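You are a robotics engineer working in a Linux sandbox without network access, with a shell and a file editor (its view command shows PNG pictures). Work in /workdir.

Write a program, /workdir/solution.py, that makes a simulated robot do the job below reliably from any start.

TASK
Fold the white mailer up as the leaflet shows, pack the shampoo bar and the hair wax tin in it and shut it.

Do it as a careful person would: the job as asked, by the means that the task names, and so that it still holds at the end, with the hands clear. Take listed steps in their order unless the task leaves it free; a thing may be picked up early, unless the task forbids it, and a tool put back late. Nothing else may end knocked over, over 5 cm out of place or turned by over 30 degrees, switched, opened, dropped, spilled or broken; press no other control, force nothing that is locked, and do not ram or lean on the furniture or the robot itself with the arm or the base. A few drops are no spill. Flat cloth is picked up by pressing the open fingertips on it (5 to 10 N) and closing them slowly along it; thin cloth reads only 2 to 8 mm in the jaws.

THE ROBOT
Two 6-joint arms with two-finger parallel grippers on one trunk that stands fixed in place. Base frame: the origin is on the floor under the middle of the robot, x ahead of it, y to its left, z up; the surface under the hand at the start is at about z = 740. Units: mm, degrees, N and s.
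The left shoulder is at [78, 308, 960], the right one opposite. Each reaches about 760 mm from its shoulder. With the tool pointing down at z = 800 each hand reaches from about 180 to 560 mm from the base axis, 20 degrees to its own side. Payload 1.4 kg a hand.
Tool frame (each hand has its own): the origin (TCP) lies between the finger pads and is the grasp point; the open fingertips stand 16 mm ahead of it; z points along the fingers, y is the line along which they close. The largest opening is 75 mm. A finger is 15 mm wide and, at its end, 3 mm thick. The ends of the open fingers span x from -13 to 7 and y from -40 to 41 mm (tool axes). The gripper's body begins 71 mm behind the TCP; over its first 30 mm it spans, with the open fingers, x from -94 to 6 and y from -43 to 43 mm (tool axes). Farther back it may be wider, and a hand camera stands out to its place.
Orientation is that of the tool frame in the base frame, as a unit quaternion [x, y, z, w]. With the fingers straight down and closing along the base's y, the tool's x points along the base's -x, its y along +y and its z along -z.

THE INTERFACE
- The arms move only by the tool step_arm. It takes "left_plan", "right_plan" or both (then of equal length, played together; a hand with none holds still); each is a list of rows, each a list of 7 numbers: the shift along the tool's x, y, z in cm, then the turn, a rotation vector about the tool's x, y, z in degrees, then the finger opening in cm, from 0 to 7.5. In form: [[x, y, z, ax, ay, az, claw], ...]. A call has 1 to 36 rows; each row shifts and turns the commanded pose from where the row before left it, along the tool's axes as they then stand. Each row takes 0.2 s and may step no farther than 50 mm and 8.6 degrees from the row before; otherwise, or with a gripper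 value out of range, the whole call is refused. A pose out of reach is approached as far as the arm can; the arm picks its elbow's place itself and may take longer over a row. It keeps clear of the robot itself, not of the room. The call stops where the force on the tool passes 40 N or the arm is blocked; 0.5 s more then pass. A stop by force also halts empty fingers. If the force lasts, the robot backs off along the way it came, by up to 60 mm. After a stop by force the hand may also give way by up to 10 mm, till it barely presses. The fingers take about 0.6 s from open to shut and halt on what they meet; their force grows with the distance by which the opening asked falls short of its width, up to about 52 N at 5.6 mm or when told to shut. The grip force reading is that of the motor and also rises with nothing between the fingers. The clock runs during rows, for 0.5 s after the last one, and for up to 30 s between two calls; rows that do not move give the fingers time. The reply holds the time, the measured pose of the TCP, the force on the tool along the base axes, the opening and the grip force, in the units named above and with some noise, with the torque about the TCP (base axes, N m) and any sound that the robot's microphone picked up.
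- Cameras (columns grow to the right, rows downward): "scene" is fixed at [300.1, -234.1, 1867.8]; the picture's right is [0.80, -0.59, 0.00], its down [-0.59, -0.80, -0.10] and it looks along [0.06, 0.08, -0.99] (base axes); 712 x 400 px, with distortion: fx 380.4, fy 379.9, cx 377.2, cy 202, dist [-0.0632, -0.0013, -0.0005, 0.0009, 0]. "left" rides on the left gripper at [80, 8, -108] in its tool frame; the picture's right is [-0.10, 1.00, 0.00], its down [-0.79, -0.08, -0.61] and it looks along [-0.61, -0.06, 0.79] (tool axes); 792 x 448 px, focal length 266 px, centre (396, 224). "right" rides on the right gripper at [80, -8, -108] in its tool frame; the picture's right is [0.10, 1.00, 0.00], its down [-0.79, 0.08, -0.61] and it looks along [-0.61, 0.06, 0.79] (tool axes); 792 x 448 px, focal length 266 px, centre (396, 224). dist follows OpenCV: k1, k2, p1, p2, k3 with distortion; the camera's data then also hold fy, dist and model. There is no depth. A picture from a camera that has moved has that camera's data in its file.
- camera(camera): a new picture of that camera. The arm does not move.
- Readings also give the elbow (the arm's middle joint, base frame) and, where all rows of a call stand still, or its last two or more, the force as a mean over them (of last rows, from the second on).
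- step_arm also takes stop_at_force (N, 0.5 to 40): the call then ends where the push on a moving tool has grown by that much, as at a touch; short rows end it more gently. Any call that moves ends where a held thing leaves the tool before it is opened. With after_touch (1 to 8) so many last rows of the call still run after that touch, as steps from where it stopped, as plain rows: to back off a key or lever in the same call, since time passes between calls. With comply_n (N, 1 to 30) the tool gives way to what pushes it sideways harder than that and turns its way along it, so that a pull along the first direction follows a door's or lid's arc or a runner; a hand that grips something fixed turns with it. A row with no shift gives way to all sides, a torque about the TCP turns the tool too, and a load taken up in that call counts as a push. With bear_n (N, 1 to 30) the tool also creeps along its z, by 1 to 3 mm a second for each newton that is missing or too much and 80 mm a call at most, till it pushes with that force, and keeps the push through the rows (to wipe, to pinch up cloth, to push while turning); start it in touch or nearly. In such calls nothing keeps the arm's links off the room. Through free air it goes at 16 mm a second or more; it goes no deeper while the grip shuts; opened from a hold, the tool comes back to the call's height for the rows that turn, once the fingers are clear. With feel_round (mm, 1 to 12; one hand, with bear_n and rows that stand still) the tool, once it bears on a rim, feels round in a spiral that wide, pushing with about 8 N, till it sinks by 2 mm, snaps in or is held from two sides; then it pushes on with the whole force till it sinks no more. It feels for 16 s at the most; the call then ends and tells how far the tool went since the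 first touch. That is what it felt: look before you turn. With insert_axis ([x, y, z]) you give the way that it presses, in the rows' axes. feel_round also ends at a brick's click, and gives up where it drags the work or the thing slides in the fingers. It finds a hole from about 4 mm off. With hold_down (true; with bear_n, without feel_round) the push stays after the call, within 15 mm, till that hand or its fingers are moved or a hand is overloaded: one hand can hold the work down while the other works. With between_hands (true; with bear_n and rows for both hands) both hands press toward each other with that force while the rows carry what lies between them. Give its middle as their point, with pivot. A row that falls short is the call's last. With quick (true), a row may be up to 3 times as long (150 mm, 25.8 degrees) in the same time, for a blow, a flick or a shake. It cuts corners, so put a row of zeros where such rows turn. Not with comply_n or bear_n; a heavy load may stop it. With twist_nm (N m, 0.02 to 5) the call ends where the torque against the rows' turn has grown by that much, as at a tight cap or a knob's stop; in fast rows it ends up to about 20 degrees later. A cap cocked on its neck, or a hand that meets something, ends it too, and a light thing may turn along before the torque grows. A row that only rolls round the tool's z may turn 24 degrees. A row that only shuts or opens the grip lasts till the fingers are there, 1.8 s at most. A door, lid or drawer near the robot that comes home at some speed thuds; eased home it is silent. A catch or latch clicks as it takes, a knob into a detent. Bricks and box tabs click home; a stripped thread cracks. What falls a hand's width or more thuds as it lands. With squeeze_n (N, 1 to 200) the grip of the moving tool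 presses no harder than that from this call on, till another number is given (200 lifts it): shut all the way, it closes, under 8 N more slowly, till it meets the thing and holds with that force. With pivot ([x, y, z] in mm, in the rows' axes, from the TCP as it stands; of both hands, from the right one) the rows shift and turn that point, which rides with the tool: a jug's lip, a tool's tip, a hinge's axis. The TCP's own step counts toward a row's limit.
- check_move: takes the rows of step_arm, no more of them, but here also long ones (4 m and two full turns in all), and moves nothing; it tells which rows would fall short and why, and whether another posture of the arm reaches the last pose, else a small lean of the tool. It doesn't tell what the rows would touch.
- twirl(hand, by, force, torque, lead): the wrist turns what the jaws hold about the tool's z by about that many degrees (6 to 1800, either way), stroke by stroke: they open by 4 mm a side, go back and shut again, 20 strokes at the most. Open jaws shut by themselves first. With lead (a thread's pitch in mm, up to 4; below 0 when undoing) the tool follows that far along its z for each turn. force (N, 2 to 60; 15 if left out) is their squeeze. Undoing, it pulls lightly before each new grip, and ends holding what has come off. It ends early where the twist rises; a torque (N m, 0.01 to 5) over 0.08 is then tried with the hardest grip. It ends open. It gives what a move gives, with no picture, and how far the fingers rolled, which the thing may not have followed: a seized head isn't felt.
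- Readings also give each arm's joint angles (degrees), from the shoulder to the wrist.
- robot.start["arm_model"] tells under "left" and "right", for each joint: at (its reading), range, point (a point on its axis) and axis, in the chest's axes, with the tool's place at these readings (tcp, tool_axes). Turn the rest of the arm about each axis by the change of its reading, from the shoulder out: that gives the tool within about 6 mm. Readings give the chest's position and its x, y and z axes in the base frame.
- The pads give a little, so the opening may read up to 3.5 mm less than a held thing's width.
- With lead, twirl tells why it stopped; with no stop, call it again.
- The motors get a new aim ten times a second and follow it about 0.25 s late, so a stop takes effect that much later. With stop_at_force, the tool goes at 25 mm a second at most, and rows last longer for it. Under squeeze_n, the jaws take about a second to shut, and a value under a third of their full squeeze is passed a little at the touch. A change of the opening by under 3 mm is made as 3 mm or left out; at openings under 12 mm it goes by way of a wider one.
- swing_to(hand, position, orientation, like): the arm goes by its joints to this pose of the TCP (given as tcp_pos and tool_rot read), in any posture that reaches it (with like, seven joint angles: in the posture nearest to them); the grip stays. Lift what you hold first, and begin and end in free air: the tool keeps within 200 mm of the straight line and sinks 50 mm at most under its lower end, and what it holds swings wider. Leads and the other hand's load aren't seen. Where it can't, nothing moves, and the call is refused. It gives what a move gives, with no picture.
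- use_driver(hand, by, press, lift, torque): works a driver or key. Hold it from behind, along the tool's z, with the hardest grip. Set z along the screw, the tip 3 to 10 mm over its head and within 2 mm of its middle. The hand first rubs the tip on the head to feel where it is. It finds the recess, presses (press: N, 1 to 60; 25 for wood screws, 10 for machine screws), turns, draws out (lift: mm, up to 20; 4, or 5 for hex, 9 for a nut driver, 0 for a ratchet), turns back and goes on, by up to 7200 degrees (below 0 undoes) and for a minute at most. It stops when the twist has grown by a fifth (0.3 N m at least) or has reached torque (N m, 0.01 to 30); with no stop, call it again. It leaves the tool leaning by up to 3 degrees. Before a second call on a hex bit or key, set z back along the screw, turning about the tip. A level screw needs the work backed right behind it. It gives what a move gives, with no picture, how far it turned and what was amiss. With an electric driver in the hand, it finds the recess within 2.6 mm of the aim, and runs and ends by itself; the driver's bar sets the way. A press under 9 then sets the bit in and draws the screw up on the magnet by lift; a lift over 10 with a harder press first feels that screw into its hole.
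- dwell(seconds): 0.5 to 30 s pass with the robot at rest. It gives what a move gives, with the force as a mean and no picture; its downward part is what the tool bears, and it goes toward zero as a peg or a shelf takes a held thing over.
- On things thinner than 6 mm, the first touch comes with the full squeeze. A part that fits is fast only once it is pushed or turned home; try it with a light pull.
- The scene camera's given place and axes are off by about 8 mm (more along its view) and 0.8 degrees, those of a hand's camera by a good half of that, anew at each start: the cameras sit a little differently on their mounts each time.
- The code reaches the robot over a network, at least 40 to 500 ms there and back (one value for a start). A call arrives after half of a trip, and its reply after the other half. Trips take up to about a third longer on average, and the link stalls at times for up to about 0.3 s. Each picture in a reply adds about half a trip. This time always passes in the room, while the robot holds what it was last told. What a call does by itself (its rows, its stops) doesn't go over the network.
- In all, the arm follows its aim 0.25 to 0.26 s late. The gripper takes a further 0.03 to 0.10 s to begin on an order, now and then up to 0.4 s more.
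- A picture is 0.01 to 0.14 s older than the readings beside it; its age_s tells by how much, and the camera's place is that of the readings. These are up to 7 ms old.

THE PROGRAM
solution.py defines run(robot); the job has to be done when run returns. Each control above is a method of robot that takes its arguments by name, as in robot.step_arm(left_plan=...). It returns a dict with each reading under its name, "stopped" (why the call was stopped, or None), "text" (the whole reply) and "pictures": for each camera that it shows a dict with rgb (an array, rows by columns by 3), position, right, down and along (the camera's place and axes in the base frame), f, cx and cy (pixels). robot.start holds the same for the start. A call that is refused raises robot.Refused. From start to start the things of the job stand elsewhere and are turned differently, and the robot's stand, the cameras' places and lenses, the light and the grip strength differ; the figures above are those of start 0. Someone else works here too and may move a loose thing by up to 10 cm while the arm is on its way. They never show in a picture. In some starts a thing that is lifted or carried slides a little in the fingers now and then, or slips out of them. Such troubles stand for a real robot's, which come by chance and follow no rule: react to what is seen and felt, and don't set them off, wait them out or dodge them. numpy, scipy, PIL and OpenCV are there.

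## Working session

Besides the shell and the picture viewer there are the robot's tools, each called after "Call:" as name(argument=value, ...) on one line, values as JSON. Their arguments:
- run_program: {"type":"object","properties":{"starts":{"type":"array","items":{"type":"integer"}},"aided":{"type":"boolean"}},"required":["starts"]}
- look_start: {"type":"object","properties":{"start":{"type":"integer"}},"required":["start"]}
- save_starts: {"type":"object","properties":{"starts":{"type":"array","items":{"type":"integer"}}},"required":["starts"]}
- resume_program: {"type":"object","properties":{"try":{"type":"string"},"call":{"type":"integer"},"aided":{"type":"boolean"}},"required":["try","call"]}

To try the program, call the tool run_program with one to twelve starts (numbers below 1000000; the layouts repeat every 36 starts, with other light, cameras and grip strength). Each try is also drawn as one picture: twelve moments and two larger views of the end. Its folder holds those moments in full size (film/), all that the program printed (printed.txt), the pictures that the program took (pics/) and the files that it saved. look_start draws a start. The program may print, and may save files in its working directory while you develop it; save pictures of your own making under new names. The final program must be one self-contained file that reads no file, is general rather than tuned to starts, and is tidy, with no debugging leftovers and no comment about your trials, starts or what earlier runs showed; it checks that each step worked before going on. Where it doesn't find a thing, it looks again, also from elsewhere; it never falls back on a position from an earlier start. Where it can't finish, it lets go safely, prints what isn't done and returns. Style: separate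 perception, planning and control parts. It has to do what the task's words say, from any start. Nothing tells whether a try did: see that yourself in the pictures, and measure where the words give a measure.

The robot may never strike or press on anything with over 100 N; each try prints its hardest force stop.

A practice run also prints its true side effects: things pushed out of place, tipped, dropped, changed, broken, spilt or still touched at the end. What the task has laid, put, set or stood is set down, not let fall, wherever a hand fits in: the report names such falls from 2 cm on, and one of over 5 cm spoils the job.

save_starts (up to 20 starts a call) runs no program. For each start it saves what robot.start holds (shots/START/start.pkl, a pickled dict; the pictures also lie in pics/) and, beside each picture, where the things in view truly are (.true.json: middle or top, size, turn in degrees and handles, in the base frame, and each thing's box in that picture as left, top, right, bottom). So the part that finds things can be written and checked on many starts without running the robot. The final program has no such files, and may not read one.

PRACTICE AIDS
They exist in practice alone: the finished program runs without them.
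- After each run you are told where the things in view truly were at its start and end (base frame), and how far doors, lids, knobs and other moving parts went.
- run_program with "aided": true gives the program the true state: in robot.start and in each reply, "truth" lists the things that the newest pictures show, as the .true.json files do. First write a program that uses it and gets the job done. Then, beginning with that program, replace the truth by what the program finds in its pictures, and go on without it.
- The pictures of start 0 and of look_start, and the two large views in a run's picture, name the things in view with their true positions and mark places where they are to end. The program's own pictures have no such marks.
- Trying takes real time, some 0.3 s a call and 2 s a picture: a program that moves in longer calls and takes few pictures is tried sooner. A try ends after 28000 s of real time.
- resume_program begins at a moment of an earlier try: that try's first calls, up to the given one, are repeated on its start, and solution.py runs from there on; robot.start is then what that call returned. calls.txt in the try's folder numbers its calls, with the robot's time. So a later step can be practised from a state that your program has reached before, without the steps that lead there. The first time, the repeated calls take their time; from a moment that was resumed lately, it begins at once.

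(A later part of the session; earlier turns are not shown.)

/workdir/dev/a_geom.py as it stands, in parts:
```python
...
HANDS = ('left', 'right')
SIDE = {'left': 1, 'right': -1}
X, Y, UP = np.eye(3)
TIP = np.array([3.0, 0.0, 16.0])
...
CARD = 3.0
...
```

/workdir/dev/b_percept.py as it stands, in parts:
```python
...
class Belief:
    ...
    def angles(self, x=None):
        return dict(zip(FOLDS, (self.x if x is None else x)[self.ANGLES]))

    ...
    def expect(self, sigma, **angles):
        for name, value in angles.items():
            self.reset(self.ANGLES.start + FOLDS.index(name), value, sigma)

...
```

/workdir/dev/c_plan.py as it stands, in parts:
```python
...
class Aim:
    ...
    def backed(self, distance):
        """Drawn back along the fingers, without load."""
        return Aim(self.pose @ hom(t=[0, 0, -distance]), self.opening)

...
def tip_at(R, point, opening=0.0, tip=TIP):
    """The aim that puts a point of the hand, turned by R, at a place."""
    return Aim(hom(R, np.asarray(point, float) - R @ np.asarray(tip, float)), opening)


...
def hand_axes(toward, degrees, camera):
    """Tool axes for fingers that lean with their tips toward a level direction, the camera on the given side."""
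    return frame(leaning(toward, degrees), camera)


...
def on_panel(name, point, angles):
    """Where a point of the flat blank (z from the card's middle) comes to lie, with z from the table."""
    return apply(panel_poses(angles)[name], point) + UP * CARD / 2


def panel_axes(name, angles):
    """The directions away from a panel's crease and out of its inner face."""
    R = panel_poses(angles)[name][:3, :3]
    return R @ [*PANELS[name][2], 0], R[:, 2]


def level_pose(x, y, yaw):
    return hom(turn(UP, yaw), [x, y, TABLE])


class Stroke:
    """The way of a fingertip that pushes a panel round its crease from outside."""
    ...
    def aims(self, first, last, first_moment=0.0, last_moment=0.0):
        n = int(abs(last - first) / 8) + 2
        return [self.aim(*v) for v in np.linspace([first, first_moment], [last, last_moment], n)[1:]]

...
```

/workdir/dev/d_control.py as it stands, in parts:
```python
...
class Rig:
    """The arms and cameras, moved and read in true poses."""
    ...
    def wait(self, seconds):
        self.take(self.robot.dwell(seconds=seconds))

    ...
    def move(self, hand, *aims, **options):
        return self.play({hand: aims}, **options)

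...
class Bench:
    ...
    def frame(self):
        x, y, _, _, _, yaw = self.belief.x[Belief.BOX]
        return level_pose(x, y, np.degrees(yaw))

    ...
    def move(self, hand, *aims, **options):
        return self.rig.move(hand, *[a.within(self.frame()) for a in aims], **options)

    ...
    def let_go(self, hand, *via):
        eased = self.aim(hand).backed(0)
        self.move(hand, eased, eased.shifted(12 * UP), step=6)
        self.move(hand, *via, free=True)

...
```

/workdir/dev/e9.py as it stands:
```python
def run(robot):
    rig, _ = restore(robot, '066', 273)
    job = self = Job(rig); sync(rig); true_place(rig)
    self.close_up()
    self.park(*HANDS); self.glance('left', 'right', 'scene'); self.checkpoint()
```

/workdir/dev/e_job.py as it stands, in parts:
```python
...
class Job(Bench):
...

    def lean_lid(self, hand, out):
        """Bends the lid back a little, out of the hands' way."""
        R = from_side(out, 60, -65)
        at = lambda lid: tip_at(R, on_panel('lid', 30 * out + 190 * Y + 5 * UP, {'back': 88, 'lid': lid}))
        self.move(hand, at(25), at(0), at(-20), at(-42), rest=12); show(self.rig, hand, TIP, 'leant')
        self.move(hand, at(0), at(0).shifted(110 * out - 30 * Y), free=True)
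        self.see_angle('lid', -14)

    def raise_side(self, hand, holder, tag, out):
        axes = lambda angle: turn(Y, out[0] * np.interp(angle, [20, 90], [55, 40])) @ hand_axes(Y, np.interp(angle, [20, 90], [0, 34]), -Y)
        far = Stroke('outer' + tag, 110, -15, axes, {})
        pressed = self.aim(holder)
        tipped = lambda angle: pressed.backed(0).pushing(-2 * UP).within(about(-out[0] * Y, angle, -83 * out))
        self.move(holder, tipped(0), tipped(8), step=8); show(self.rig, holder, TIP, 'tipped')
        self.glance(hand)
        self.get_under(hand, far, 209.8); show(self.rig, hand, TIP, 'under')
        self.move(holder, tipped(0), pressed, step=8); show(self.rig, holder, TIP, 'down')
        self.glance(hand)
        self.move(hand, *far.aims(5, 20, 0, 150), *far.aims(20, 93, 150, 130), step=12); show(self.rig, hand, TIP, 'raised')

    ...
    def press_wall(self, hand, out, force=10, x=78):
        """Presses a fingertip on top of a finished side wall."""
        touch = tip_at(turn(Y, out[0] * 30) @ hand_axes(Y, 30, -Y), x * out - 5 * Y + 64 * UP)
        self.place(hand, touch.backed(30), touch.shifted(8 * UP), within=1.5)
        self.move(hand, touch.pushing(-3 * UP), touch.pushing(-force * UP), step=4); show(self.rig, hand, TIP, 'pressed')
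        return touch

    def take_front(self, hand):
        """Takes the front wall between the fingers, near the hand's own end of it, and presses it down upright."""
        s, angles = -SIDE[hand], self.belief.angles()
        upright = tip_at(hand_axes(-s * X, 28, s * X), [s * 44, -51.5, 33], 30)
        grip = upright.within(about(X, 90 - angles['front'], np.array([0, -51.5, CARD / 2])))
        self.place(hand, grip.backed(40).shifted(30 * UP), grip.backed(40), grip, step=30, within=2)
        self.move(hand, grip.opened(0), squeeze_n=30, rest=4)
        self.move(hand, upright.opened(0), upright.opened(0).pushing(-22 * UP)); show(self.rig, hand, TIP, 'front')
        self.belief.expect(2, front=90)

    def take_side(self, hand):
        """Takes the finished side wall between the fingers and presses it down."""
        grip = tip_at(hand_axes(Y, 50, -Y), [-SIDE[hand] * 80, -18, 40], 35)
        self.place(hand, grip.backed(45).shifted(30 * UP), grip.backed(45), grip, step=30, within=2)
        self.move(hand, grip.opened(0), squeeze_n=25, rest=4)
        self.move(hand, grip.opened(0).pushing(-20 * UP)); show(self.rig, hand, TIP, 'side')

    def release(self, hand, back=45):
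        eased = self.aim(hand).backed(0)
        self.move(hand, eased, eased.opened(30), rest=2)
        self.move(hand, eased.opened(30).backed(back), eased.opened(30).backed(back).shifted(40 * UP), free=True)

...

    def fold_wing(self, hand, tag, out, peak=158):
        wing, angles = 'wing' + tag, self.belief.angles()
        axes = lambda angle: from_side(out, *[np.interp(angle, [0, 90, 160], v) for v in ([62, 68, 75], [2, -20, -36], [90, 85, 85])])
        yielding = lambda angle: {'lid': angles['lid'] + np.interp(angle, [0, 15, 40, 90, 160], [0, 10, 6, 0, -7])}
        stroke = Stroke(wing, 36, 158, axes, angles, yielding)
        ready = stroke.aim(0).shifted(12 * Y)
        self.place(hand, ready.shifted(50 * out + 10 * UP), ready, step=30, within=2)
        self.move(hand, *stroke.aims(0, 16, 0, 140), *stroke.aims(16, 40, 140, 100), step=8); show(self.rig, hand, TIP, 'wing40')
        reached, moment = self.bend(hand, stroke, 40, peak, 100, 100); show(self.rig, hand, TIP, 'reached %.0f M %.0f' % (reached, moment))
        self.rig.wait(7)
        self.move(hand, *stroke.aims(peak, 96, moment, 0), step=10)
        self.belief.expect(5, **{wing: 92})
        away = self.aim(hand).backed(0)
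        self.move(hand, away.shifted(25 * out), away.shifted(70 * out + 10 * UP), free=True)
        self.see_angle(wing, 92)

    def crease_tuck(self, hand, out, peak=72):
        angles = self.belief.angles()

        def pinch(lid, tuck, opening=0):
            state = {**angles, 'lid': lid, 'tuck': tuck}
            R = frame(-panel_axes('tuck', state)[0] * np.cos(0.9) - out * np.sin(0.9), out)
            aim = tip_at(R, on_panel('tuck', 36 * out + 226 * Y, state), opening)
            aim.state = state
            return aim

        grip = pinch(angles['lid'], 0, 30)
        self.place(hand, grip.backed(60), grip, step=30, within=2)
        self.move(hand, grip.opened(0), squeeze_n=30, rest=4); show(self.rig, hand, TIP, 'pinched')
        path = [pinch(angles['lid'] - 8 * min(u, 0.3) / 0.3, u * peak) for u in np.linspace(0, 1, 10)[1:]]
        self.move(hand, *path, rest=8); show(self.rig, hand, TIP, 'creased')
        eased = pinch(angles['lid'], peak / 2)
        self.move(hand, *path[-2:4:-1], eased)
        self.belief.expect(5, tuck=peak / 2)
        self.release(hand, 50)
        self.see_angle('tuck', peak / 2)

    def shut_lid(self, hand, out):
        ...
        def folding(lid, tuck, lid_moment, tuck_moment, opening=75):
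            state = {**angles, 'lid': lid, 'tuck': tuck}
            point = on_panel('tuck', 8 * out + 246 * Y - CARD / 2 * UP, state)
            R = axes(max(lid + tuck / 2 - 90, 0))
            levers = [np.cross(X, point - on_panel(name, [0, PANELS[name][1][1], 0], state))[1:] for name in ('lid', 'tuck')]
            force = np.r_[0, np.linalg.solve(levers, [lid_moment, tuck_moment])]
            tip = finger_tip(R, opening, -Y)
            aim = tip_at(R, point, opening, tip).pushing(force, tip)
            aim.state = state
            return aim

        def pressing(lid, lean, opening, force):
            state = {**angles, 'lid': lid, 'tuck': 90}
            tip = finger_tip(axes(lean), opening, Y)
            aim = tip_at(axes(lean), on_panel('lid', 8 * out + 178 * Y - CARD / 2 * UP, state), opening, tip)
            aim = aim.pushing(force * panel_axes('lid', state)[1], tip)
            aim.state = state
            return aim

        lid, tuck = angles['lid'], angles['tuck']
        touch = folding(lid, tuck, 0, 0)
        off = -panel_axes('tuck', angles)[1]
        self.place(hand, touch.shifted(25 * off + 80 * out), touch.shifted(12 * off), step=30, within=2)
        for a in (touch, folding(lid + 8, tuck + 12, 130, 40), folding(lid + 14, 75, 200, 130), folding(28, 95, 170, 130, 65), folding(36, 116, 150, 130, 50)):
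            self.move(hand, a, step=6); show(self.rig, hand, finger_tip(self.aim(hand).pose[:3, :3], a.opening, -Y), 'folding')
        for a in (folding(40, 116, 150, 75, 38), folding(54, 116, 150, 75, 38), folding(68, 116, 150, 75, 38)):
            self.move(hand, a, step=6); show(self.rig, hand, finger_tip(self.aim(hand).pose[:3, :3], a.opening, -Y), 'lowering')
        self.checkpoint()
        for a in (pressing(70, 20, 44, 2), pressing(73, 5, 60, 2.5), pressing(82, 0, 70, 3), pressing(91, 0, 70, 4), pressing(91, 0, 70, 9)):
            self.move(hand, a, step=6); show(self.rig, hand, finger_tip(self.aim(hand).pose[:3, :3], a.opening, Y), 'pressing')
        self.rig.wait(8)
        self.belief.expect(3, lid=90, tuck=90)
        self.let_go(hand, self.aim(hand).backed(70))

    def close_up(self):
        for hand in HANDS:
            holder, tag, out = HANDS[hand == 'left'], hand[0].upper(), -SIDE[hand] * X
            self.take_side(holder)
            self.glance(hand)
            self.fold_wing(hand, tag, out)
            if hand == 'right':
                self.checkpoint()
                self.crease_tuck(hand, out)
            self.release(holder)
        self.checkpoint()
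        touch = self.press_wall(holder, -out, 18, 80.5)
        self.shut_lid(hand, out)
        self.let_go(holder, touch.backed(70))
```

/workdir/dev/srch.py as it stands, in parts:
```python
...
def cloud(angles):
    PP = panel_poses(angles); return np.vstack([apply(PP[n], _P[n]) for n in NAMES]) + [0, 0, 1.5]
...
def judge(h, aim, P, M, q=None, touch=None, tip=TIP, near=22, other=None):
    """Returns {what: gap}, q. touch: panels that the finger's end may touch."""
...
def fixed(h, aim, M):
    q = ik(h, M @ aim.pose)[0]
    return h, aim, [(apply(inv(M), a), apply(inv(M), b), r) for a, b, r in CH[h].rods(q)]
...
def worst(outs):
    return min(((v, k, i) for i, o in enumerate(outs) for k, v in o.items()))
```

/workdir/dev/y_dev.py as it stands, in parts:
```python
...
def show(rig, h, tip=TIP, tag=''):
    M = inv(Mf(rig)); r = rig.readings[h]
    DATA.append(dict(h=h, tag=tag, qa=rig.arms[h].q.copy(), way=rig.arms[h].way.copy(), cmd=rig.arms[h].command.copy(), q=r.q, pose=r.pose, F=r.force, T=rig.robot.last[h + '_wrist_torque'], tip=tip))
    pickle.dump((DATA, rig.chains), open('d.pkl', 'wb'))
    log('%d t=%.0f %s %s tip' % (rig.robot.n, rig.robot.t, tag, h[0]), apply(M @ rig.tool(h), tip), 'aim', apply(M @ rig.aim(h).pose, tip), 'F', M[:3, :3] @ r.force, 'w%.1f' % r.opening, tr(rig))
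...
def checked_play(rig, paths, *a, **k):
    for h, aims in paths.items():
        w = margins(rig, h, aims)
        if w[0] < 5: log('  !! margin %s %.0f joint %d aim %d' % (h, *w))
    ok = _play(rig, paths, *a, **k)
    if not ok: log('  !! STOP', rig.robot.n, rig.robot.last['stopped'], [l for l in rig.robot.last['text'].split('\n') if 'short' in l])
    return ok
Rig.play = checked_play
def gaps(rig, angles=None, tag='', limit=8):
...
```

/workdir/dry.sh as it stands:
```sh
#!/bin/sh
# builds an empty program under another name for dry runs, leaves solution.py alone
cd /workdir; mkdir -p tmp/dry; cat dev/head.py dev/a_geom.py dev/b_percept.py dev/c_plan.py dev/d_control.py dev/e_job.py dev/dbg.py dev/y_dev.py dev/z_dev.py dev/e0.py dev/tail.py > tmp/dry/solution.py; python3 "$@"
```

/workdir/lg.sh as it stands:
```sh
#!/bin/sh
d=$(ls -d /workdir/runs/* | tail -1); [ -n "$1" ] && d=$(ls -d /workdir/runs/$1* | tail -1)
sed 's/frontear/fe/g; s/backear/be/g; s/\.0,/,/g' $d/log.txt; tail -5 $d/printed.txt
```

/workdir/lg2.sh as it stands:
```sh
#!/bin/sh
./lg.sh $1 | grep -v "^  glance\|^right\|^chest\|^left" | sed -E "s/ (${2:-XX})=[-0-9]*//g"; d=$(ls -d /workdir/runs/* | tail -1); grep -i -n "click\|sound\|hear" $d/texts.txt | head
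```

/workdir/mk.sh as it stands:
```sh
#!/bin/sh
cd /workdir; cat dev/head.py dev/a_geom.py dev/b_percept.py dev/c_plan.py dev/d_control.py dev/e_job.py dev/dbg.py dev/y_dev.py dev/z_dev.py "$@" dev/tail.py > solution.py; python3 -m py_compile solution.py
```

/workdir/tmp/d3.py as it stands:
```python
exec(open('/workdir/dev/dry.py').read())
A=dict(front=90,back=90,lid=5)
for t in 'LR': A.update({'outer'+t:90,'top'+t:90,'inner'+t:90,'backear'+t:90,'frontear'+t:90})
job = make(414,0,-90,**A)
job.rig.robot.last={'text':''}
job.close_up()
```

```bash
cd /workdir; python3 - <<'E'
p='dev/e_job.py'; s=open(p).read()
a=s.index("    def take_side"); b=s.index("    def release(")
s=s[:a]+s[b:]
a=s.index("    def lean_lid"); b=s.index("    def raise_side(")
s=s[:a]+s[b:]
s=s.replace("stroke = Stroke(wing, 36, 158, axes, angles, yielding)","stroke = Stroke(wing, 42, 155, axes, angles, yielding)")
s=s.replace("np.interp(angle, [0, 15, 40, 90, 160], [0, 10, 6, 0, -7])","np.interp(angle, [0, 15, 40, 90, 160], [0, 11, 8, 2, -6])")
s=s.replace("self.move(hand, *stroke.aims(0, 16, 0, 140), *stroke.aims(16, 40, 140, 100), step=8); show(self.rig, hand, TIP, 'wing40')",
"self.move(hand, *stroke.aims(0, 16, 0, 140), step=8); show(self.rig, hand, TIP, 'wing16')\n        self.move(hand, *stroke.aims(16, 40, 140, 100), step=8); show(self.rig, hand, TIP, 'wing40')")
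s=s.replace("""        path = [pinch(angles['lid'] - 8 * min(u, 0.3) / 0.3, u * peak) for u in np.linspace(0, 1, 10)[1:]]
        self.move(hand, *path, rest=8); show(self.rig, hand, TIP, 'creased')
        eased = pinch(angles['lid'], peak / 2)
        self.move(hand, *path[-2:4:-1], eased)
        self.belief.expect(5, tuck=peak / 2)
""","""        path = [pinch(angles['lid'] - (angles['lid'] + 30) * u ** 1.5, u * peak) for u in np.linspace(0, 1, 10)[1:]]
        self.move(hand, *path, rest=20); show(self.rig, hand, TIP, 'creased')
        self.move(hand, pinch(-20, 0.75 * peak), pinch(-12, peak / 2))
        self.belief.expect(5, tuck=peak / 2, lid=-12)
""")
s=s.replace("def crease_tuck(self, hand, out, peak=72)","def crease_tuck(self, hand, out, peak=80)")
a=s.index("    def close_up")
s=s[:a]+'''    def close_up(self):
        for hand in HANDS[::-1]:
            holder, tag, out = HANDS[hand == 'left'], hand[0].upper(), -SIDE[hand] * X
            self.take_front(holder)
            self.glance(hand)
            if hand == 'right':
                self.crease_tuck(hand, out)
                self.checkpoint()
            self.fold_wing(hand, tag, out)
            self.release(holder)
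            self.checkpoint()
        touch = self.press_wall(holder, -out, 18, 80.5)
        self.shut_lid(hand, out)
        self.let_go(holder, touch.backed(70))
'''
s=s.replace("folding(lid + 14, 75, 200, 130)","folding(16, 75, 200, 130)")
open(p,'w').write(s)
p='dev/y_dev.py'; s=open(p).read()
s=s.replace("""    return ok
Rig.play""","""    if not ok and STRICT[0] and 'held thing' not in str(rig.robot.last['stopped']): raise SystemExit
    return ok
STRICT = [True]
Rig.play""")
open(p,'w').write(s)
E
./dry.sh tmp/d3.py | uniq
```

```text
close_up/crease_tuck:1246 margin 46 r j5@0 | r:f1-tuck -1@1 l:rod-tuck 2@1
close_up/fold_wing:1222 margin 24 r j5@2 | l:rod-tuck 0@2
close_up/fold_wing:1223 margin 24 r j5@1 | l:rod-tuck 1@0
fold_wing/bend:938     margin 24 r j4@14 | l:rod-tuck 5@0
close_up/fold_wing:1221 margin 20 l j4@0 | l:f4-tuck 3@0
```

```bash
cd /workdir; python3 - <<'E'
p='dev/e_job.py'; s=open(p).read()
s=s.replace("def take_front(self, hand):","def take_front(self, hand, lean=28):").replace("tip_at(hand_axes(-s * X, 28, s * X), [s * 44, -51.5, 33], 30)","tip_at(hand_axes(-s * X, lean, s * X), [s * (65 - 0.75 * lean), -51.5, 33], 30)")
s=s.replace("""            self.take_front(holder)
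            self.glance(hand)
            if hand == 'right':""","""            self.take_front(holder, 38)
            self.glance(hand)
            if hand == 'right':""")
open(p,'w').write(s)
E
./dry.sh tmp/d3.py | uniq; ./mk.sh dev/e9.py
```

```text
close_up/take_front:1183 margin 56 l j3@0 | l:f1-front -2@0
close_up/take_front:1184 margin 52 l j3@1 | l:f1-front -2@0
close_up/crease_tuck:1243 margin 27 r j4@0 | l:f1-front -2@1
close_up/crease_tuck:1246 margin 46 r j5@0 | l:f1-front -2@0 r:f1-tuck -1@1
close_up/crease_tuck:1247 margin 50 r j6@0 | l:f1-front -2@0
close_up/fold_wing:1222 margin 24 r j5@2 | l:f1-front -2@0 l:rod-tuck 4@2
close_up/fold_wing:1223 margin 24 r j5@1 | l:f1-front -2@0 l:rod-tuck 5@0
fold_wing/bend:938     margin 24 r j4@14 | l:f1-front -2@0
close_up/fold_wing:1226 margin 26 r j4@0 | l:f1-front -2@0
close_up/release:1189  margin 56 l j3@0 | l:f1-front -2@0
```

Call:
resume_program(try="066_start26", call=273, aided=true)

```text
start 26: the program ran to its end; ended at 711 s after 70 calls; force stops 0; side effects: none; picture: runs/068_start26/film.png
truly, at the start (base frame, mm): white mailer middle [343.0, -45.0, 741.0], turned -167.0 degrees; shampoo bar middle [443.0, 338.0, 750.0], turned 104.0 degrees; white mailer inside top [344.0, -49.0, 743.0], turned -167.0 degrees; hair wax tin middle [366.0, -389.0, 749.0], turned 51.0 degrees; white mailer front wall middle [325.0, 35.0, 741.0], turned to 0.0 degrees (shut 90.0, open 0.0); white mailer left front ear middle [425.0, 56.0, 741.0], turned to -0.0 degrees (shut 90.0, open 0.0); white mailer right front ear middle [225.0, 12.0, 741.0], turned to -0.0 degrees (shut 90.0, open 0.0); white mailer lid middle [378.0, -203.0, 741.0], turned to -0.0 degrees (shut 90.0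, open 0.0); white mailer right lid wing middle [286.0, -224.0, 741.0], turned to 0.0 degrees (shut 90.0, open 0.0); white mailer tuck flap middle [395.0, -278.0, 741.0], turned to -0.0 degrees (shut 90.0, open 0.0); white mailer back wall middle [361.0, -125.0, 741.0], turned to -0.0 degrees (shut 90.0, open 0.0); white mailer right back ear middle [260.0, -146.0, 741.0], turned to 0.0 degrees (shut 90.0, open 0.0); white mailer left outer wall middle [454.0, -20.0, 741.0], turned to -0.0 degrees (shut 90.0, open 0.0); white mailer right outer wall middle [232.0, -69.0, 741.0], turned to -0.0 degrees (shut 90.0, open 0.0); white mailer left lid wing middle [470.0, -183.0, 741.0], turned to 0.0 degrees (shut 90.0, open 0.0); white mailer left wall top middle [487.0, -13.0, 741.0], turned to -0.0 degrees (shut 90.0, open 0.0)
truly, at the end (base frame, mm): white mailer middle [419.0, -1.0, 741.0], turned -92.0 degrees; shampoo bar middle [443.0, 338.0, 750.0], turned 104.0 degrees; white mailer inside top [423.0, -1.0, 743.0], turned -92.0 degrees; hair wax tin middle [366.0, -389.0, 749.0], turned 51.0 degrees; white mailer right wall top middle [417.0, -82.0, 803.0], turned to 80.4 degrees (shut 90.0, open 0.0); white mailer left wall top middle [421.0, 79.0, 803.0], turned to 81.3 degrees (shut 90.0, open 0.0); white mailer right lid wing middle [414.0, -70.0, 813.0], turned to 99.2 degrees (shut 90.0, open 0.0); white mailer left lid wing middle [418.0, 66.0, 814.0], turned to 101.1 degrees (shut 90.0, open 0.0); white mailer right outer wall middle [416.0, -85.0, 772.0], turned to 89.6 degrees (shut 90.0, open 0.0); white mailer left outer wall middle [421.0, 82.0, 772.0], turned to 89.6 degrees (shut 90.0, open 0.0); white mailer right inner wall middle [417.0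, -78.0, 774.0], turned to 98.8 degrees (shut 90.0, open 0.0); white mailer left inner wall middle [421.0, 75.0, 774.0], turned to 97.9 degrees (shut 90.0, open 0.0); white mailer tuck flap middle [361.0, 0.0, 859.0], turned to 36.9 degrees (shut 90.0, open 0.0); white mailer lid middle [428.0, -2.0, 831.0], turned to 53.6 degrees (shut 90.0, open 0.0); white mailer front wall middle [368.0, 0.0, 772.0], turned to 90.6 degrees (shut 90.0, open 0.0); white mailer back wall middle [470.0, -3.0, 772.0], turned to 91.0 degrees (shut 90.0, open 0.0)
truly, parts that move: white mailer front wall turns from 90 (shut) to 0 (open) degrees: 0 at the start, 0 to 91.3 on the way, 90.6 at the end; white mailer left front ear turns from 90 (shut) to 0 (open) degrees: -0 at the start, -0 to 89.5 on the way, 89.5 at the end; white mailer right front ear turns from 90 (shut) to 0 (open) degrees: -0 at the start, -0 to -0 on the way, -0 at the end; white mailer lid turns from 90 (shut) to 0 (open) degrees: -0 at the start, -21.6 to 87 on the way, 53.6 at the end; white mailer right lid wing turns from 90 (shut) to 0 (open) degrees: 0 at the start, -1.3 to 167.2 on the way, 99.2 at the end; white mailer tuck flap turns from 90 (shut) to 0 (open) degrees: -0 at the start, -0.1 to 75.3 on the way, 36.9 at the end; white mailer back wall turns from 90 (shut) to 0 (open) degrees: -0 at the start, -0 to 91.3 on the way, 91 at the end; white mailer right back ear turns from 90 (shut) to 0 (open) degrees: 0 at the start, 0 to 90 on the way, 90 at the end
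```

```bash
cd /workdir; ./lg2.sh "" "feL|feR|beL|beR|outerL|outerR|innerL|innerR|topL|topR"
```

```text
276 t=557 front l tip [-40.6 -52.8  28.2] aim [-36.5 -51.5  33. ] F [ 0.  -0.5 21.6] w2.7 T[418, -2, 742, -91, 0] front=90 back=90 lid=5 wingL=1
279 t=564 pinched r tip [ 35.7  44.4 175.7] aim [ 36.   42.9 175.6] F [ 1.8 -4.8 -0.1] w2.3 T[418, -3, 741, -91, 0] front=90 wingR=-1 lid=5 back=90 wingL=1
280 t=571 creased r tip [ 36.8  91.4 160.8] aim [ 36.   91.9 157.3] F [ 1.8 -2.7  4.1] w2.3 T[418, -2, 741, -91, 0] front=90 tuck=75 wingR=-1 lid=-22 back=85
  see 286 tuck 38.4 T[418, -2, 742, -91, 0] front=90 tuck=38 back=89 lid=-6 wingL=1
checkpoint 286
289 t=585 wing16 r tip [110.9  35.5 107.3] aim [113.3  40.7 104.3] F [ 1.3  7.1 -0.7] w0.0 T[418, -2, 743, -91, 2] wingR=19 front=91 back=91 lid=4
290 t=587 wing40 r tip [104.9  27.2 107.8] aim [106.2  26.8 104.5] F [ 4.   9.4 -3.6] w0.0 T[418, -2, 743, -91, 2] wingR=31 front=91 back=91 lid=4
291 t=591 reached 160 M 100 r tip [ 36.1  45.9 107. ] aim [ 34.3  43.6 108. ] F [ 2.5 -3.5  2.7] w0.0 T[418, -2, 741, -91, 0] wingR=167 front=90 lid=-10 tuck=38
  see 297 wingR 99.3 T[418, -2, 742, -91, 0] front=90 wingR=99 back=89 lid=-6
checkpoint 299
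304 t=624 front r tip [ 40.1 -60.3  26.5] aim [ 36.5 -51.5  33. ] F [-0.7 -1.1 19.8] w2.7 T[418, -3, 742, -92, 0] front=90 wingR=99 wingL=1 back=89
308 t=632 wing16 l tip [-111.7   36.   104.1] aim [-113.3   40.   104.1] F [-1.2  7.  -0.7] w0.0 T[417, -3, 742, -92, 1] wingL=14 front=91 wingR=99 back=91
309 t=633 wing40 l tip [-106.5   27.7  107. ] aim [-106.2   26.1  104.2] F [-3.5  9.4 -2.1] w0.0 T[417, -3, 742, -92, 1] wingL=24 front=91 wingR=99 back=91
310 t=637 reached 161 M 100 l tip [-37.5  46.1 105.9] aim [-34.3  42.8 107.9] F [-1.9 -4.1  0.3] w0.0 T[417, -3, 741, -92, 0] wingL=170 front=90 lid=-8 tuck=38
  see 316 wingL 101.3 T[418, -3, 742, -92, 0] front=90 wingL=101 wingR=99 back=89
checkpoint 318
320 t=664 pressed r tip [ 81.  -14.6  59.5] aim [80.5 -5.  64. ] F [ 1.   1.3 17.4] w0.0 T[418, -3, 742, -92, 0] wingR=99 wingL=101 front=90 lid=-3 back=89
  !! margin left 5 joint 4 aim 0
322 t=670 folding l tip [ -8.   48.3 191.9] aim [ -8.   46.7 191. ] F [ 2.4 12.5  2.3] w74.9 T[418, -3, 742, -92, 0] tuck=38 wingR=99 lid=-3 front=90 wingL=101 back=89
323 t=672 folding l tip [ -8.9  21.8 183.8] aim [ -8.   23.7 184.1] F [ 2.1 12.1  2.9] w74.9 T[418, -3, 741, -92, 0] tuck=42 wingR=99 lid=5 wingL=101 front=90 back=91
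324 t=674 folding l tip [-11.1  -1.5 156.3] aim [ -8.   -7.7 159.9] F [-1.  -2.7  1.1] w74.9 T[418, -3, 741, -92, 0] wingR=99 tuck=46 lid=25 wingL=101 front=90 back=91
325 t=676 folding l tip [-11.3 -18.  133.9] aim [ -8.  -22.7 134.1] F [-0.3  2.1  4.4] w65.0 T[418, -3, 741, -92, 0] wingR=99 lid=44 tuck=42 wingL=101 front=90 back=91
326 t=678 folding l tip [-10.9  -5.5 114.9] aim [ -8.  -22.7 114.7] F [-1.4 -1.4  1.5] w50.2 T[418, -3, 741, -92, 0] wingR=99 lid=48 tuck=41 wingL=101 front=90 back=91
327 t=679 lowering l tip [-11.2  -5.1 112. ] aim [ -8.  -26.2 109.4] F [-0.7 -0.1  2.1] w38.8 T[418, -3, 741, -92, 0] wingR=99 lid=49 tuck=41 wingL=101 back=91 front=90
328 t=680 lowering l tip [-11.1 -17.1  96. ] aim [ -8.  -35.2  89. ] F [1.4 6.5 0.4] w36.9 T[418, -3, 741, -92, 0] wingR=99 lid=64 tuck=41 wingL=101 front=90 back=91
329 t=682 lowering l tip [-11.6 -24.3  74.5] aim [ -8. -39.  67.] F [-0.4  1.4  4.1] w36.9 T[418, -3, 741, -92, 0] wingR=99 lid=82 tuck=41 wingL=101 front=90
checkpoint 329
330 t=683 pressing l tip [-10.4 -18.   77.3] aim [-8.  -8.3 87.2] F [-3.3 -6.2  2.9] w43.7 T[418, -3, 741, -92, 0] wingR=99 tuck=40 lid=85 front=90 wingL=101
331 t=684 pressing l tip [-11.6 -16.   76.4] aim [-8.  -9.6 83.9] F [-1.4 -4.8  2. ] w59.7 T[418, -3, 741, -92, 0] wingR=99 tuck=41 lid=78 front=90 wingL=101
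332 t=686 pressing l tip [-11.2 -13.   68.8] aim [ -8.  -12.1  74. ] F [-0.6 -2.   1.9] w70.3 T[418, -3, 741, -92, 0] wingR=99 tuck=41 lid=85 front=90 wingL=101
333 t=687 pressing l tip [-10.4 -13.8  65.9] aim [ -8.  -13.2  63.8] F [-2.3 -1.2  8.8] w70.3 T[418, -3, 741, -92, 0] wingR=99 tuck=35 front=90 lid=87 wingL=101
334 t=688 pressing l tip [-11.2 -14.2  64.8] aim [ -8.  -13.2  63.8] F [-2.2 -0.8 13.3] w70.3 T[418, -3, 741, -92, 0] tuck=33 wingR=99 front=91 lid=87 wingL=101
checkpoint 343
```

```bash
cd /workdir; cat > tmp/s3.py <<'E'
exec(open('/workdir/dev/srch.py').read())
base=dict(front=90,back=87,lid=5)
for t in 'LR': base.update({'outer'+t:90,'top'+t:90,'inner'+t:90,'backear'+t:90,'frontear'+t:90})
out=-X; h='left'
def pinch(A,psi,x,r,cam):
    up,n=panel_axes('tuck',A)
    R=frame(-up*np.cos(np.radians(psi))-out*np.sin(np.radians(psi)),cam*out)
    return tip_at(R,on_panel('tuck',out*x+(212+r)*Y,A),3)
for bx in (410,430):
 M=level_pose(bx,0,-90)
 holder=fixed('right', tip_at(hand_axes(-X,38,X),[36.5,-51.5,33],3), M)
 for psi in (20,35,52,65):
      L=[];q=None
      for lid,ang in ((5,0),(-10,50),(-25,90),(-25,105),(-25,115),(-32,115),(-32,122),(-40,122)):
        A={**base,'tuck':ang,'lid':lid}; P=cloud(A)
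        o,q=judge(h,pinch(A,psi,36,16,1),P,M,q,touch=['tuck'],near=70,other=holder); L.append('%.0f %s'%worst([o])[:2]+' '+str([('%s %.0f'%(k,v+5)) for k,v in o.items() if k[0]=='j'][0]))
      print(bx,psi,L)
E
time ./dry.sh tmp/s3.py
```

```text
410 20 ['11 f0-lid j4 19', '4 hands j6 58', '-14 hands j6 47', '-22 hands j4 24', '-20 hands j4 3', '-19 hands j4 18', '-18 hands j4 4', '-15 hands j4 19']
410 35 ['9 f0-lid j4 34', '5 hands j6 54', '-3 hands j3 42', '-6 hands j4 17', '-15 j4 j4 -10', '-6 hands j4 11', '-13 j4 j4 -8', '-5 hands j4 12']
410 52 ['9 f0-lid j5 41', '4 hands j6 52', '-1 hands j4 38', '-2 hands j4 12', '-24 j4 j4 -19', '-1 hands j4 8', '-21 j4 j4 -16', '1 hands j4 9']
410 65 ['8 f0-lid j5 28', '5 hands j5 37', '3 hands j4 33', '3 hands j4 12', '-11 j4 j4 -6', '3 j4 j4 8', '-7 j4 j4 -2', '5 j4 j4 10']
430 20 ['9 j4 j4 14', '4 hands j6 57', '-14 hands j6 46', '-22 hands j4 26', '-20 hands j4 6', '-19 hands j4 20', '-18 hands j4 6', '-15 hands j4 21']
430 35 ['9 f0-lid j4 31', '5 hands j6 53', '-3 hands j6 43', '-6 hands j4 19', '-6 hands j4 1', '-6 hands j4 14', '-6 hands j4 2', '-5 hands j4 15']
430 52 ['9 f0-lid j5 41', '4 hands j6 51', '-1 hands j4 40', '-2 hands j4 15', '-5 j4 j4 0', '-1 hands j4 11', '-4 j4 j4 1', '1 hands j4 12']
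430 65 ['8 f0-lid j5 28', '5 hands j5 36', '3 hands j4 35', '3 hands j4 15', '-3 j4 j4 2', '5 hands j4 12', '-2 j4 j4 3', '5 f0-lid j4 13']
real	0m1.650s
user	0m1.629s
sys	0m0.092s
```

```bash
cd /workdir; python3 - <<'E'
p='dev/e_job.py'; s=open(p).read()
s=s.replace("def crease_tuck(self, hand, out, peak=80)","def crease_tuck(self, hand, out, peak=108)")
s=s.replace("np.cos(0.9) - out * np.sin(0.9)","np.cos(1.0) - out * np.sin(1.0)")
s=s.replace("(angles['lid'] + 30) * u ** 1.5","(angles['lid'] + 32) * u ** 1.5")
s=s.replace("self.move(hand, *path, rest=20); show(self.rig, hand, TIP, 'creased')\n        self.move(hand, pinch(-20, 0.75 * peak), pinch(-12, peak / 2))\n        self.belief.expect(5, tuck=peak / 2, lid=-12)",
 "self.move(hand, *path); show(self.rig, hand, TIP, 'creased')\n        self.rig.wait(7)\n        self.move(hand, pinch(-20, 0.78 * peak), pinch(-10, 0.56 * peak))\n        self.belief.expect(5, tuck=0.56 * peak, lid=-10)")
s=s.replace("def fold_wing(self, hand, tag, out, peak=158)","def fold_wing(self, hand, tag, out, peak=149)")
s=s.replace("8 * out + 246 * Y - CARD / 2 * UP","8 * out + 252 * Y - CARD / 2 * UP")
s=s.replace("for a in (touch, folding(lid + 8, tuck + 12, 130, 40), folding(lid + 14, 75, 200, 130), folding(28, 95, 170, 130, 65), folding(36, 116, 150, 130, 50)):" if False else "for a in (touch, folding(lid + 8, tuck + 12, 130, 40), folding(16, 75, 200, 130), folding(28, 95, 170, 130, 65), folding(36, 116, 150, 130, 50)):",
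"for a in (touch, folding(lid + 12, tuck + 3, 130, 55), folding(22, tuck + 8, 150, 75), folding(25, tuck + 18, 150, 120), folding(28, 90, 150, 130), folding(33, 104, 150, 130, 65), folding(38, 116, 150, 130, 55)):")
s=s.replace("for a in (folding(40, 116, 150, 75, 38), folding(54, 116, 150, 75, 38), folding(68, 116, 150, 75, 38)):","for a in (folding(42, 116, 150, 85, 44), folding(54, 116, 150, 85, 44), folding(66, 116, 150, 85, 44)):")
s=s.replace("8 * out + 178 * Y - CARD / 2 * UP","8 * out + 172 * Y - CARD / 2 * UP")
s=s.replace("pressing(70, 20, 44, 2), pressing(73, 5, 60, 2.5), pressing(82, 0, 70, 3), pressing(91, 0, 70, 4), pressing(91, 0, 70, 9)","pressing(68, 18, 50, 2), pressing(72, 4, 64, 2.5), pressing(82, 0, 72, 3), pressing(91, 0, 72, 4), pressing(91, 0, 72, 9)")
open(p,'w').write(s)
E
./dry.sh tmp/d3.py | uniq; ./mk.sh dev/e9.py
```

```text
close_up/take_front:1183 margin 56 l j3@0 | l:f1-front -2@0
close_up/take_front:1184 margin 52 l j3@1 | l:f1-front -2@0
close_up/crease_tuck:1243 margin 28 r j4@0 | l:f1-front -2@1
close_up/crease_tuck:1246 margin 14 r j4@8 | l:f1-front -2@0 l:rod-tuck 4@1
close_up/crease_tuck:1248 margin 32 r j4@0 | r:f1-tuck -2@0 l:f1-front -2@0
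close_up/fold_wing:1222 margin 25 r j5@2 | l:f1-front -2@0
close_up/fold_wing:1223 margin 24 r j5@1 | l:f1-front -2@0
fold_wing/bend:938     margin 25 r j5@0 | l:f1-front -2@0
close_up/fold_wing:1226 margin 29 r j4@0 | l:f1-front -2@0
close_up/release:1189  margin 56 l j3@0 | l:f1-front -2@0
```

Call:
resume_program(try="066_start26", call=273, aided=true)

```text
start 26: the program ran to its end; ended at 718 s after 75 calls; force stops 0; side effects: none; picture: runs/069_start26/film.png
truly, at the start (base frame, mm): white mailer middle [343.0, -45.0, 741.0], turned -167.0 degrees; shampoo bar middle [443.0, 338.0, 750.0], turned 104.0 degrees; white mailer inside top [344.0, -49.0, 743.0], turned -167.0 degrees; hair wax tin middle [366.0, -389.0, 749.0], turned 51.0 degrees; white mailer front wall middle [325.0, 35.0, 741.0], turned to 0.0 degrees (shut 90.0, open 0.0); white mailer left front ear middle [425.0, 56.0, 741.0], turned to -0.0 degrees (shut 90.0, open 0.0); white mailer right front ear middle [225.0, 12.0, 741.0], turned to -0.0 degrees (shut 90.0, open 0.0); white mailer lid middle [378.0, -203.0, 741.0], turned to -0.0 degrees (shut 90.0, open 0.0); white mailer right lid wing middle [286.0, -224.0, 741.0], turned to 0.0 degrees (shut 90.0, open 0.0); white mailer tuck flap middle [395.0, -278.0, 741.0], turned to -0.0 degrees (shut 90.0, open 0.0); white mailer back wall middle [361.0, -125.0, 741.0], turned to -0.0 degrees (shut 90.0, open 0.0); white mailer right back ear middle [260.0, -146.0, 741.0], turned to 0.0 degrees (shut 90.0, open 0.0); white mailer left outer wall middle [454.0, -20.0, 741.0], turned to -0.0 degrees (shut 90.0, open 0.0); white mailer right outer wall middle [232.0, -69.0, 741.0], turned to -0.0 degrees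 (shut 90.0, open 0.0); white mailer left lid wing middle [470.0, -183.0, 741.0], turned to 0.0 degrees (shut 90.0, open 0.0); white mailer left wall top middle [487.0, -13.0, 741.0], turned to -0.0 degrees (shut 90.0, open 0.0)
truly, at the end (base frame, mm): white mailer middle [387.0, -1.0, 741.0], turned -71.0 degrees; shampoo bar middle [443.0, 338.0, 750.0], turned 104.0 degrees; white mailer inside top [390.0, 0.0, 743.0], turned -71.0 degrees; hair wax tin middle [366.0, -389.0, 749.0], turned 51.0 degrees; white mailer left lid wing middle [387.0, 98.0, 849.0], turned to 14.5 degrees (shut 90.0, open 0.0); white mailer left wall top middle [360.0, 75.0, 803.0], turned to 88.0 degrees (shut 90.0, open 0.0); white mailer right wall top middle [413.0, -77.0, 803.0], turned to 80.6 degrees (shut 90.0, open 0.0); white mailer right front ear middle [386.0, -86.0, 770.0], turned to 89.5 degrees (shut 90.0, open 0.0); white mailer left outer wall middle [359.0, 78.0, 772.0], turned to 89.6 degrees (shut 90.0, open 0.0); white mailer right lid wing middle [425.0, -63.0, 845.0], turned to 91.7 degrees (shut 90.0, open 0.0); white mailer left inner wall middle [362.0, 71.0, 773.0], turned to 91.3 degrees (shut 90.0, open 0.0); white mailer right outer wall middle [414.0, -80.0, 772.0], turned to 89.6 degrees (shut 90.0, open 0.0); white mailer right inner wall middle [412.0, -73.0, 774.0], turned to 98.6 degrees (shut 90.0, open 0.0); white mailer tuck flap middle [386.0, -1.0, 906.0], turned to 60.7 degrees (shut 90.0, open 0.0); white mailer lid middle [422.0, 11.0, 851.0], turned to 13.6 degrees (shut 90.0, open 0.0); white mailer front wall middle [338.0, -18.0, 772.0], turned to 90.5 degrees (shut 90.0, open 0.0)
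truly, parts that move: white mailer front wall turns from 90 (shut) to 0 (open) degrees: 0 at the start, 0 to 91.3 on the way, 90.5 at the end; white mailer left front ear turns from 90 (shut) to 0 (open) degrees: -0 at the start, -0 to 89.5 on the way, 89.5 at the end; white mailer right front ear turns from 90 (shut) to 0 (open) degrees: -0 at the start, -0 to 89.5 on the way, 89.5 at the end; white mailer lid turns from 90 (shut) to 0 (open) degrees: -0 at the start, -23.4 to 32.1 on the way, 13.6 at the end; white mailer right lid wing turns from 90 (shut) to 0 (open) degrees: 0 at the start, -1.3 to 156.7 on the way, 91.7 at the end; white mailer tuck flap turns from 90 (shut) to 0 (open) degrees: -0 at the start, -0.6 to 103.8 on the way, 60.7 at the end; white mailer back wall turns from 90 (shut) to 0 (open) degrees: -0 at the start, -0 to 91.3 on the way, 91.1 at the end; white mailer right back ear turns from 90 (shut) to 0 (open) degrees: 0 at the start, 0 to 90 on the way, 89.5 at the end
```

```bash
cd /workdir; ./lg2.sh "" "feL|feR|beL|beR|outerL|outerR|innerL|innerR|topL|topR"
```

```text
276 t=557 front l tip [-40.7 -53.2  28.2] aim [-36.5 -51.5  33. ] F [ 0.   0.  21.1] w2.7 T[418, -2, 742, -91, 0] front=90 back=90 lid=5 wingL=1
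280 t=565 pinched r tip [ 36.1  43.3 175.3] aim [ 36.   42.9 175.6] F [-0.6 -3.5 -0.3] w2.3 T[418, -2, 742, -91, 0] front=90 wingR=-1 lid=5 back=90 wingL=1
281 t=570 creased r tip [ 37.2  90.9 154.5] aim [ 36.   91.9 149.9] F [ 1.6 -4.9  4.4] w2.3 T[418, -2, 741, -91, 0] front=90 tuck=104 wingR=-1 lid=-23 back=85
  see 288 tuck 60.7 T[418, -2, 742, -91, 0] front=90 tuck=61 back=89 wingR=-1 lid=-9
checkpoint 288
291 t=592 wing16 r tip [110.2  37.5 104.5] aim [113.3  42.6 104.8] F [ 1.2  9.8 -3.2] w0.0 T[418, -2, 743, -91, 2] wingR=19 front=91 back=91
292 t=594 wing40 r tip [104.6  29.9 106.3] aim [106.2  28.8 105.6] F [ 2.8  4.8 -0.6] w0.0 T[418, -2, 743, -91, 2] wingR=30 front=91 back=91
293 t=598 reached 152 M 100 r tip [ 38.2  42.2 108.6] aim [ 37.6  39.3 109.6] F [ 2.2 -0.3  3.9] w0.0 T[418, -2, 741, -91, 0] wingR=157 front=90 lid=-12 tuck=61
  see 299 wingR 92.9 T[418, -2, 742, -91, 0] front=90 wingR=93 back=89 lid=-8
checkpoint 301
304 t=628 front r tip [ 38.5 -57.2  27.4] aim [ 36.5 -51.5  33. ] F [ 0.  -0.4 19.2] w2.7 T[421, -3, 742, -91, 0] front=90 back=89 wingR=93 wingL=1
310 t=637 wing16 l tip [-110.3   38.7  105.6] aim [-113.3   42.1  104.7] F [-1.2  8.2 -1.2] w0.0 T[420, -3, 743, -91, 1] wingL=14 front=91 wingR=93 back=91
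311 t=639 wing40 l tip [-105.1   31.2  108.2] aim [-106.2   28.2  105.4] F [-2.9  6.2 -0.5] w0.0 T[420, -3, 743, -91, 1] wingL=20 front=91 wingR=93 back=91
312 t=642 reached 168 M 100 l tip [-50.3  58.7 115.7] aim [-37.6  38.7 109.5] F [-5.8 -1.6  5.5] w0.0 T[421, -4, 742, -92, 1] wingL=37 front=91 lid=7 tuck=60 wingR=93
  see 318 wingL 19.1 T[415, -1, 742, -88, 0] front=90 wingL=19 wingR=92 back=91 lid=2
checkpoint 320
322 t=669 pressed r tip [ 81.5 -12.9  59.4] aim [80.5 -5.  64. ] F [-0.4  0.3 19.5] w0.0 T[417, -3, 741, -91, 0] wingR=92 wingL=19 front=90 lid=2 back=91
325 t=676 folding l tip [ -7.2  11.7 183.1] aim [ -8.   10.1 180.9] F [-1.8 -3.3  0.1] w74.9 T[417, -3, 742, -91, 0] tuck=61 wingR=92 lid=3 front=90 wingL=19 back=91
326 t=678 folding l tip [ -8.1 -14.6 167.4] aim [ -8.  -14.1 167.9] F [0.4 4.4 1.4] w74.9 T[417, -3, 741, -91, 0] tuck=76 wingR=92 lid=8 wingL=19 front=90 back=91
327 t=680 folding l tip [ -8.7 -24.  154.8] aim [ -8.  -28.2 154.5] F [0.8 4.1 1.5] w74.9 T[417, -3, 741, -91, 0] tuck=83 wingR=92 lid=13 wingL=19 front=90 back=91
328 t=681 folding l tip [-11.1 -25.  138.8] aim [ -8.  -32.  143.4] F [0.7 0.4 1. ] w74.9 T[417, -3, 741, -91, 0] tuck=61 wingR=92 lid=2 wingL=19 front=90 back=91
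329 t=682 folding l tip [-12.5 -24.5 123. ] aim [ -8.  -33.3 131.6] F [-0.1  1.   2.8] w74.9 T[417, -3, 741, -91, 0] tuck=61 wingR=92 lid=3 wingL=19 front=90 back=91
330 t=683 folding l tip [-11.6 -17.3 112.3] aim [ -8.  -32.9 116.4] F [1.2 1.9 2.5] w65.0 T[417, -3, 741, -91, 0] lid=5 wingR=92 tuck=62 wingL=19 back=91 front=90
331 t=684 folding l tip [-14.  -11.6 103.5] aim [ -8.  -30.3 104.3] F [2.2 6.  1.1] w55.1 T[417, -3, 741, -91, 0] lid=11 wingR=92 tuck=65 wingL=19 back=91
332 t=685 lowering l tip [-14.9  -8.3 101. ] aim [ -8.  -33.   98.6] F [0.7 6.4 0.7] w48.3 T[412, -2, 741, -87, 0] lid=11 wingR=92 tuck=70 wingL=19 back=91
333 t=687 lowering l tip [-14.9 -14.2  90.1] aim [ -8.  -38.7  80.4] F [-1.8  3.8  2.7] w48.3 T[412, -2, 741, -87, 0] wingR=92 lid=22 tuck=70 wingL=18 back=91
334 t=688 lowering l tip [-15.1 -15.3  77.7] aim [ -8.  -40.5  61.5] F [-1.5  2.1  6.7] w48.3 T[412, -2, 741, -87, 0] wingR=92 lid=32 tuck=73 wingL=15 front=90
checkpoint 334
335 t=690 pressing l tip [-13.9  22.5 105.1] aim [-8.  -4.4 85.3] F [-2.9  1.5  5.8] w52.1 T[411, -3, 741, -87, 0] wingR=92 lid=24 tuck=73 wingL=14 back=91 front=90
336 t=691 pressing l tip [-12.2  25.8 101.5] aim [-8.  -5.9 81.4] F [-4.1 -1.3  5.1] w64.2 T[411, -3, 742, -86, 0] wingR=92 lid=22 tuck=69 wingL=14 back=91 front=90
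337 t=693 pressing l tip [-11.2  26.2  99.5] aim [-8.  -8.3 71.3] F [-7.1 -5.8 11.2] w71.8 T[411, -3, 741, -86, 0] wingR=92 lid=23 tuck=65 wingL=14 front=90 back=91
338 t=694 pressing l tip [-11.5  27.6  99. ] aim [-8. -9. 62.] F [-7.4 -3.  16.3] w71.4 T[411, -3, 741, -86, 0] wingR=92 lid=25 tuck=65 wingL=14 front=90 back=90
339 t=695 pressing l tip [-12.8  27.9  97.5] aim [-8. -9. 62.] F [-7.9 -4.8 20.3] w71.4 T[411, -3, 741, -87, 0] wingR=92 lid=27 tuck=65 wingL=14 front=90 back=88
checkpoint 348
```

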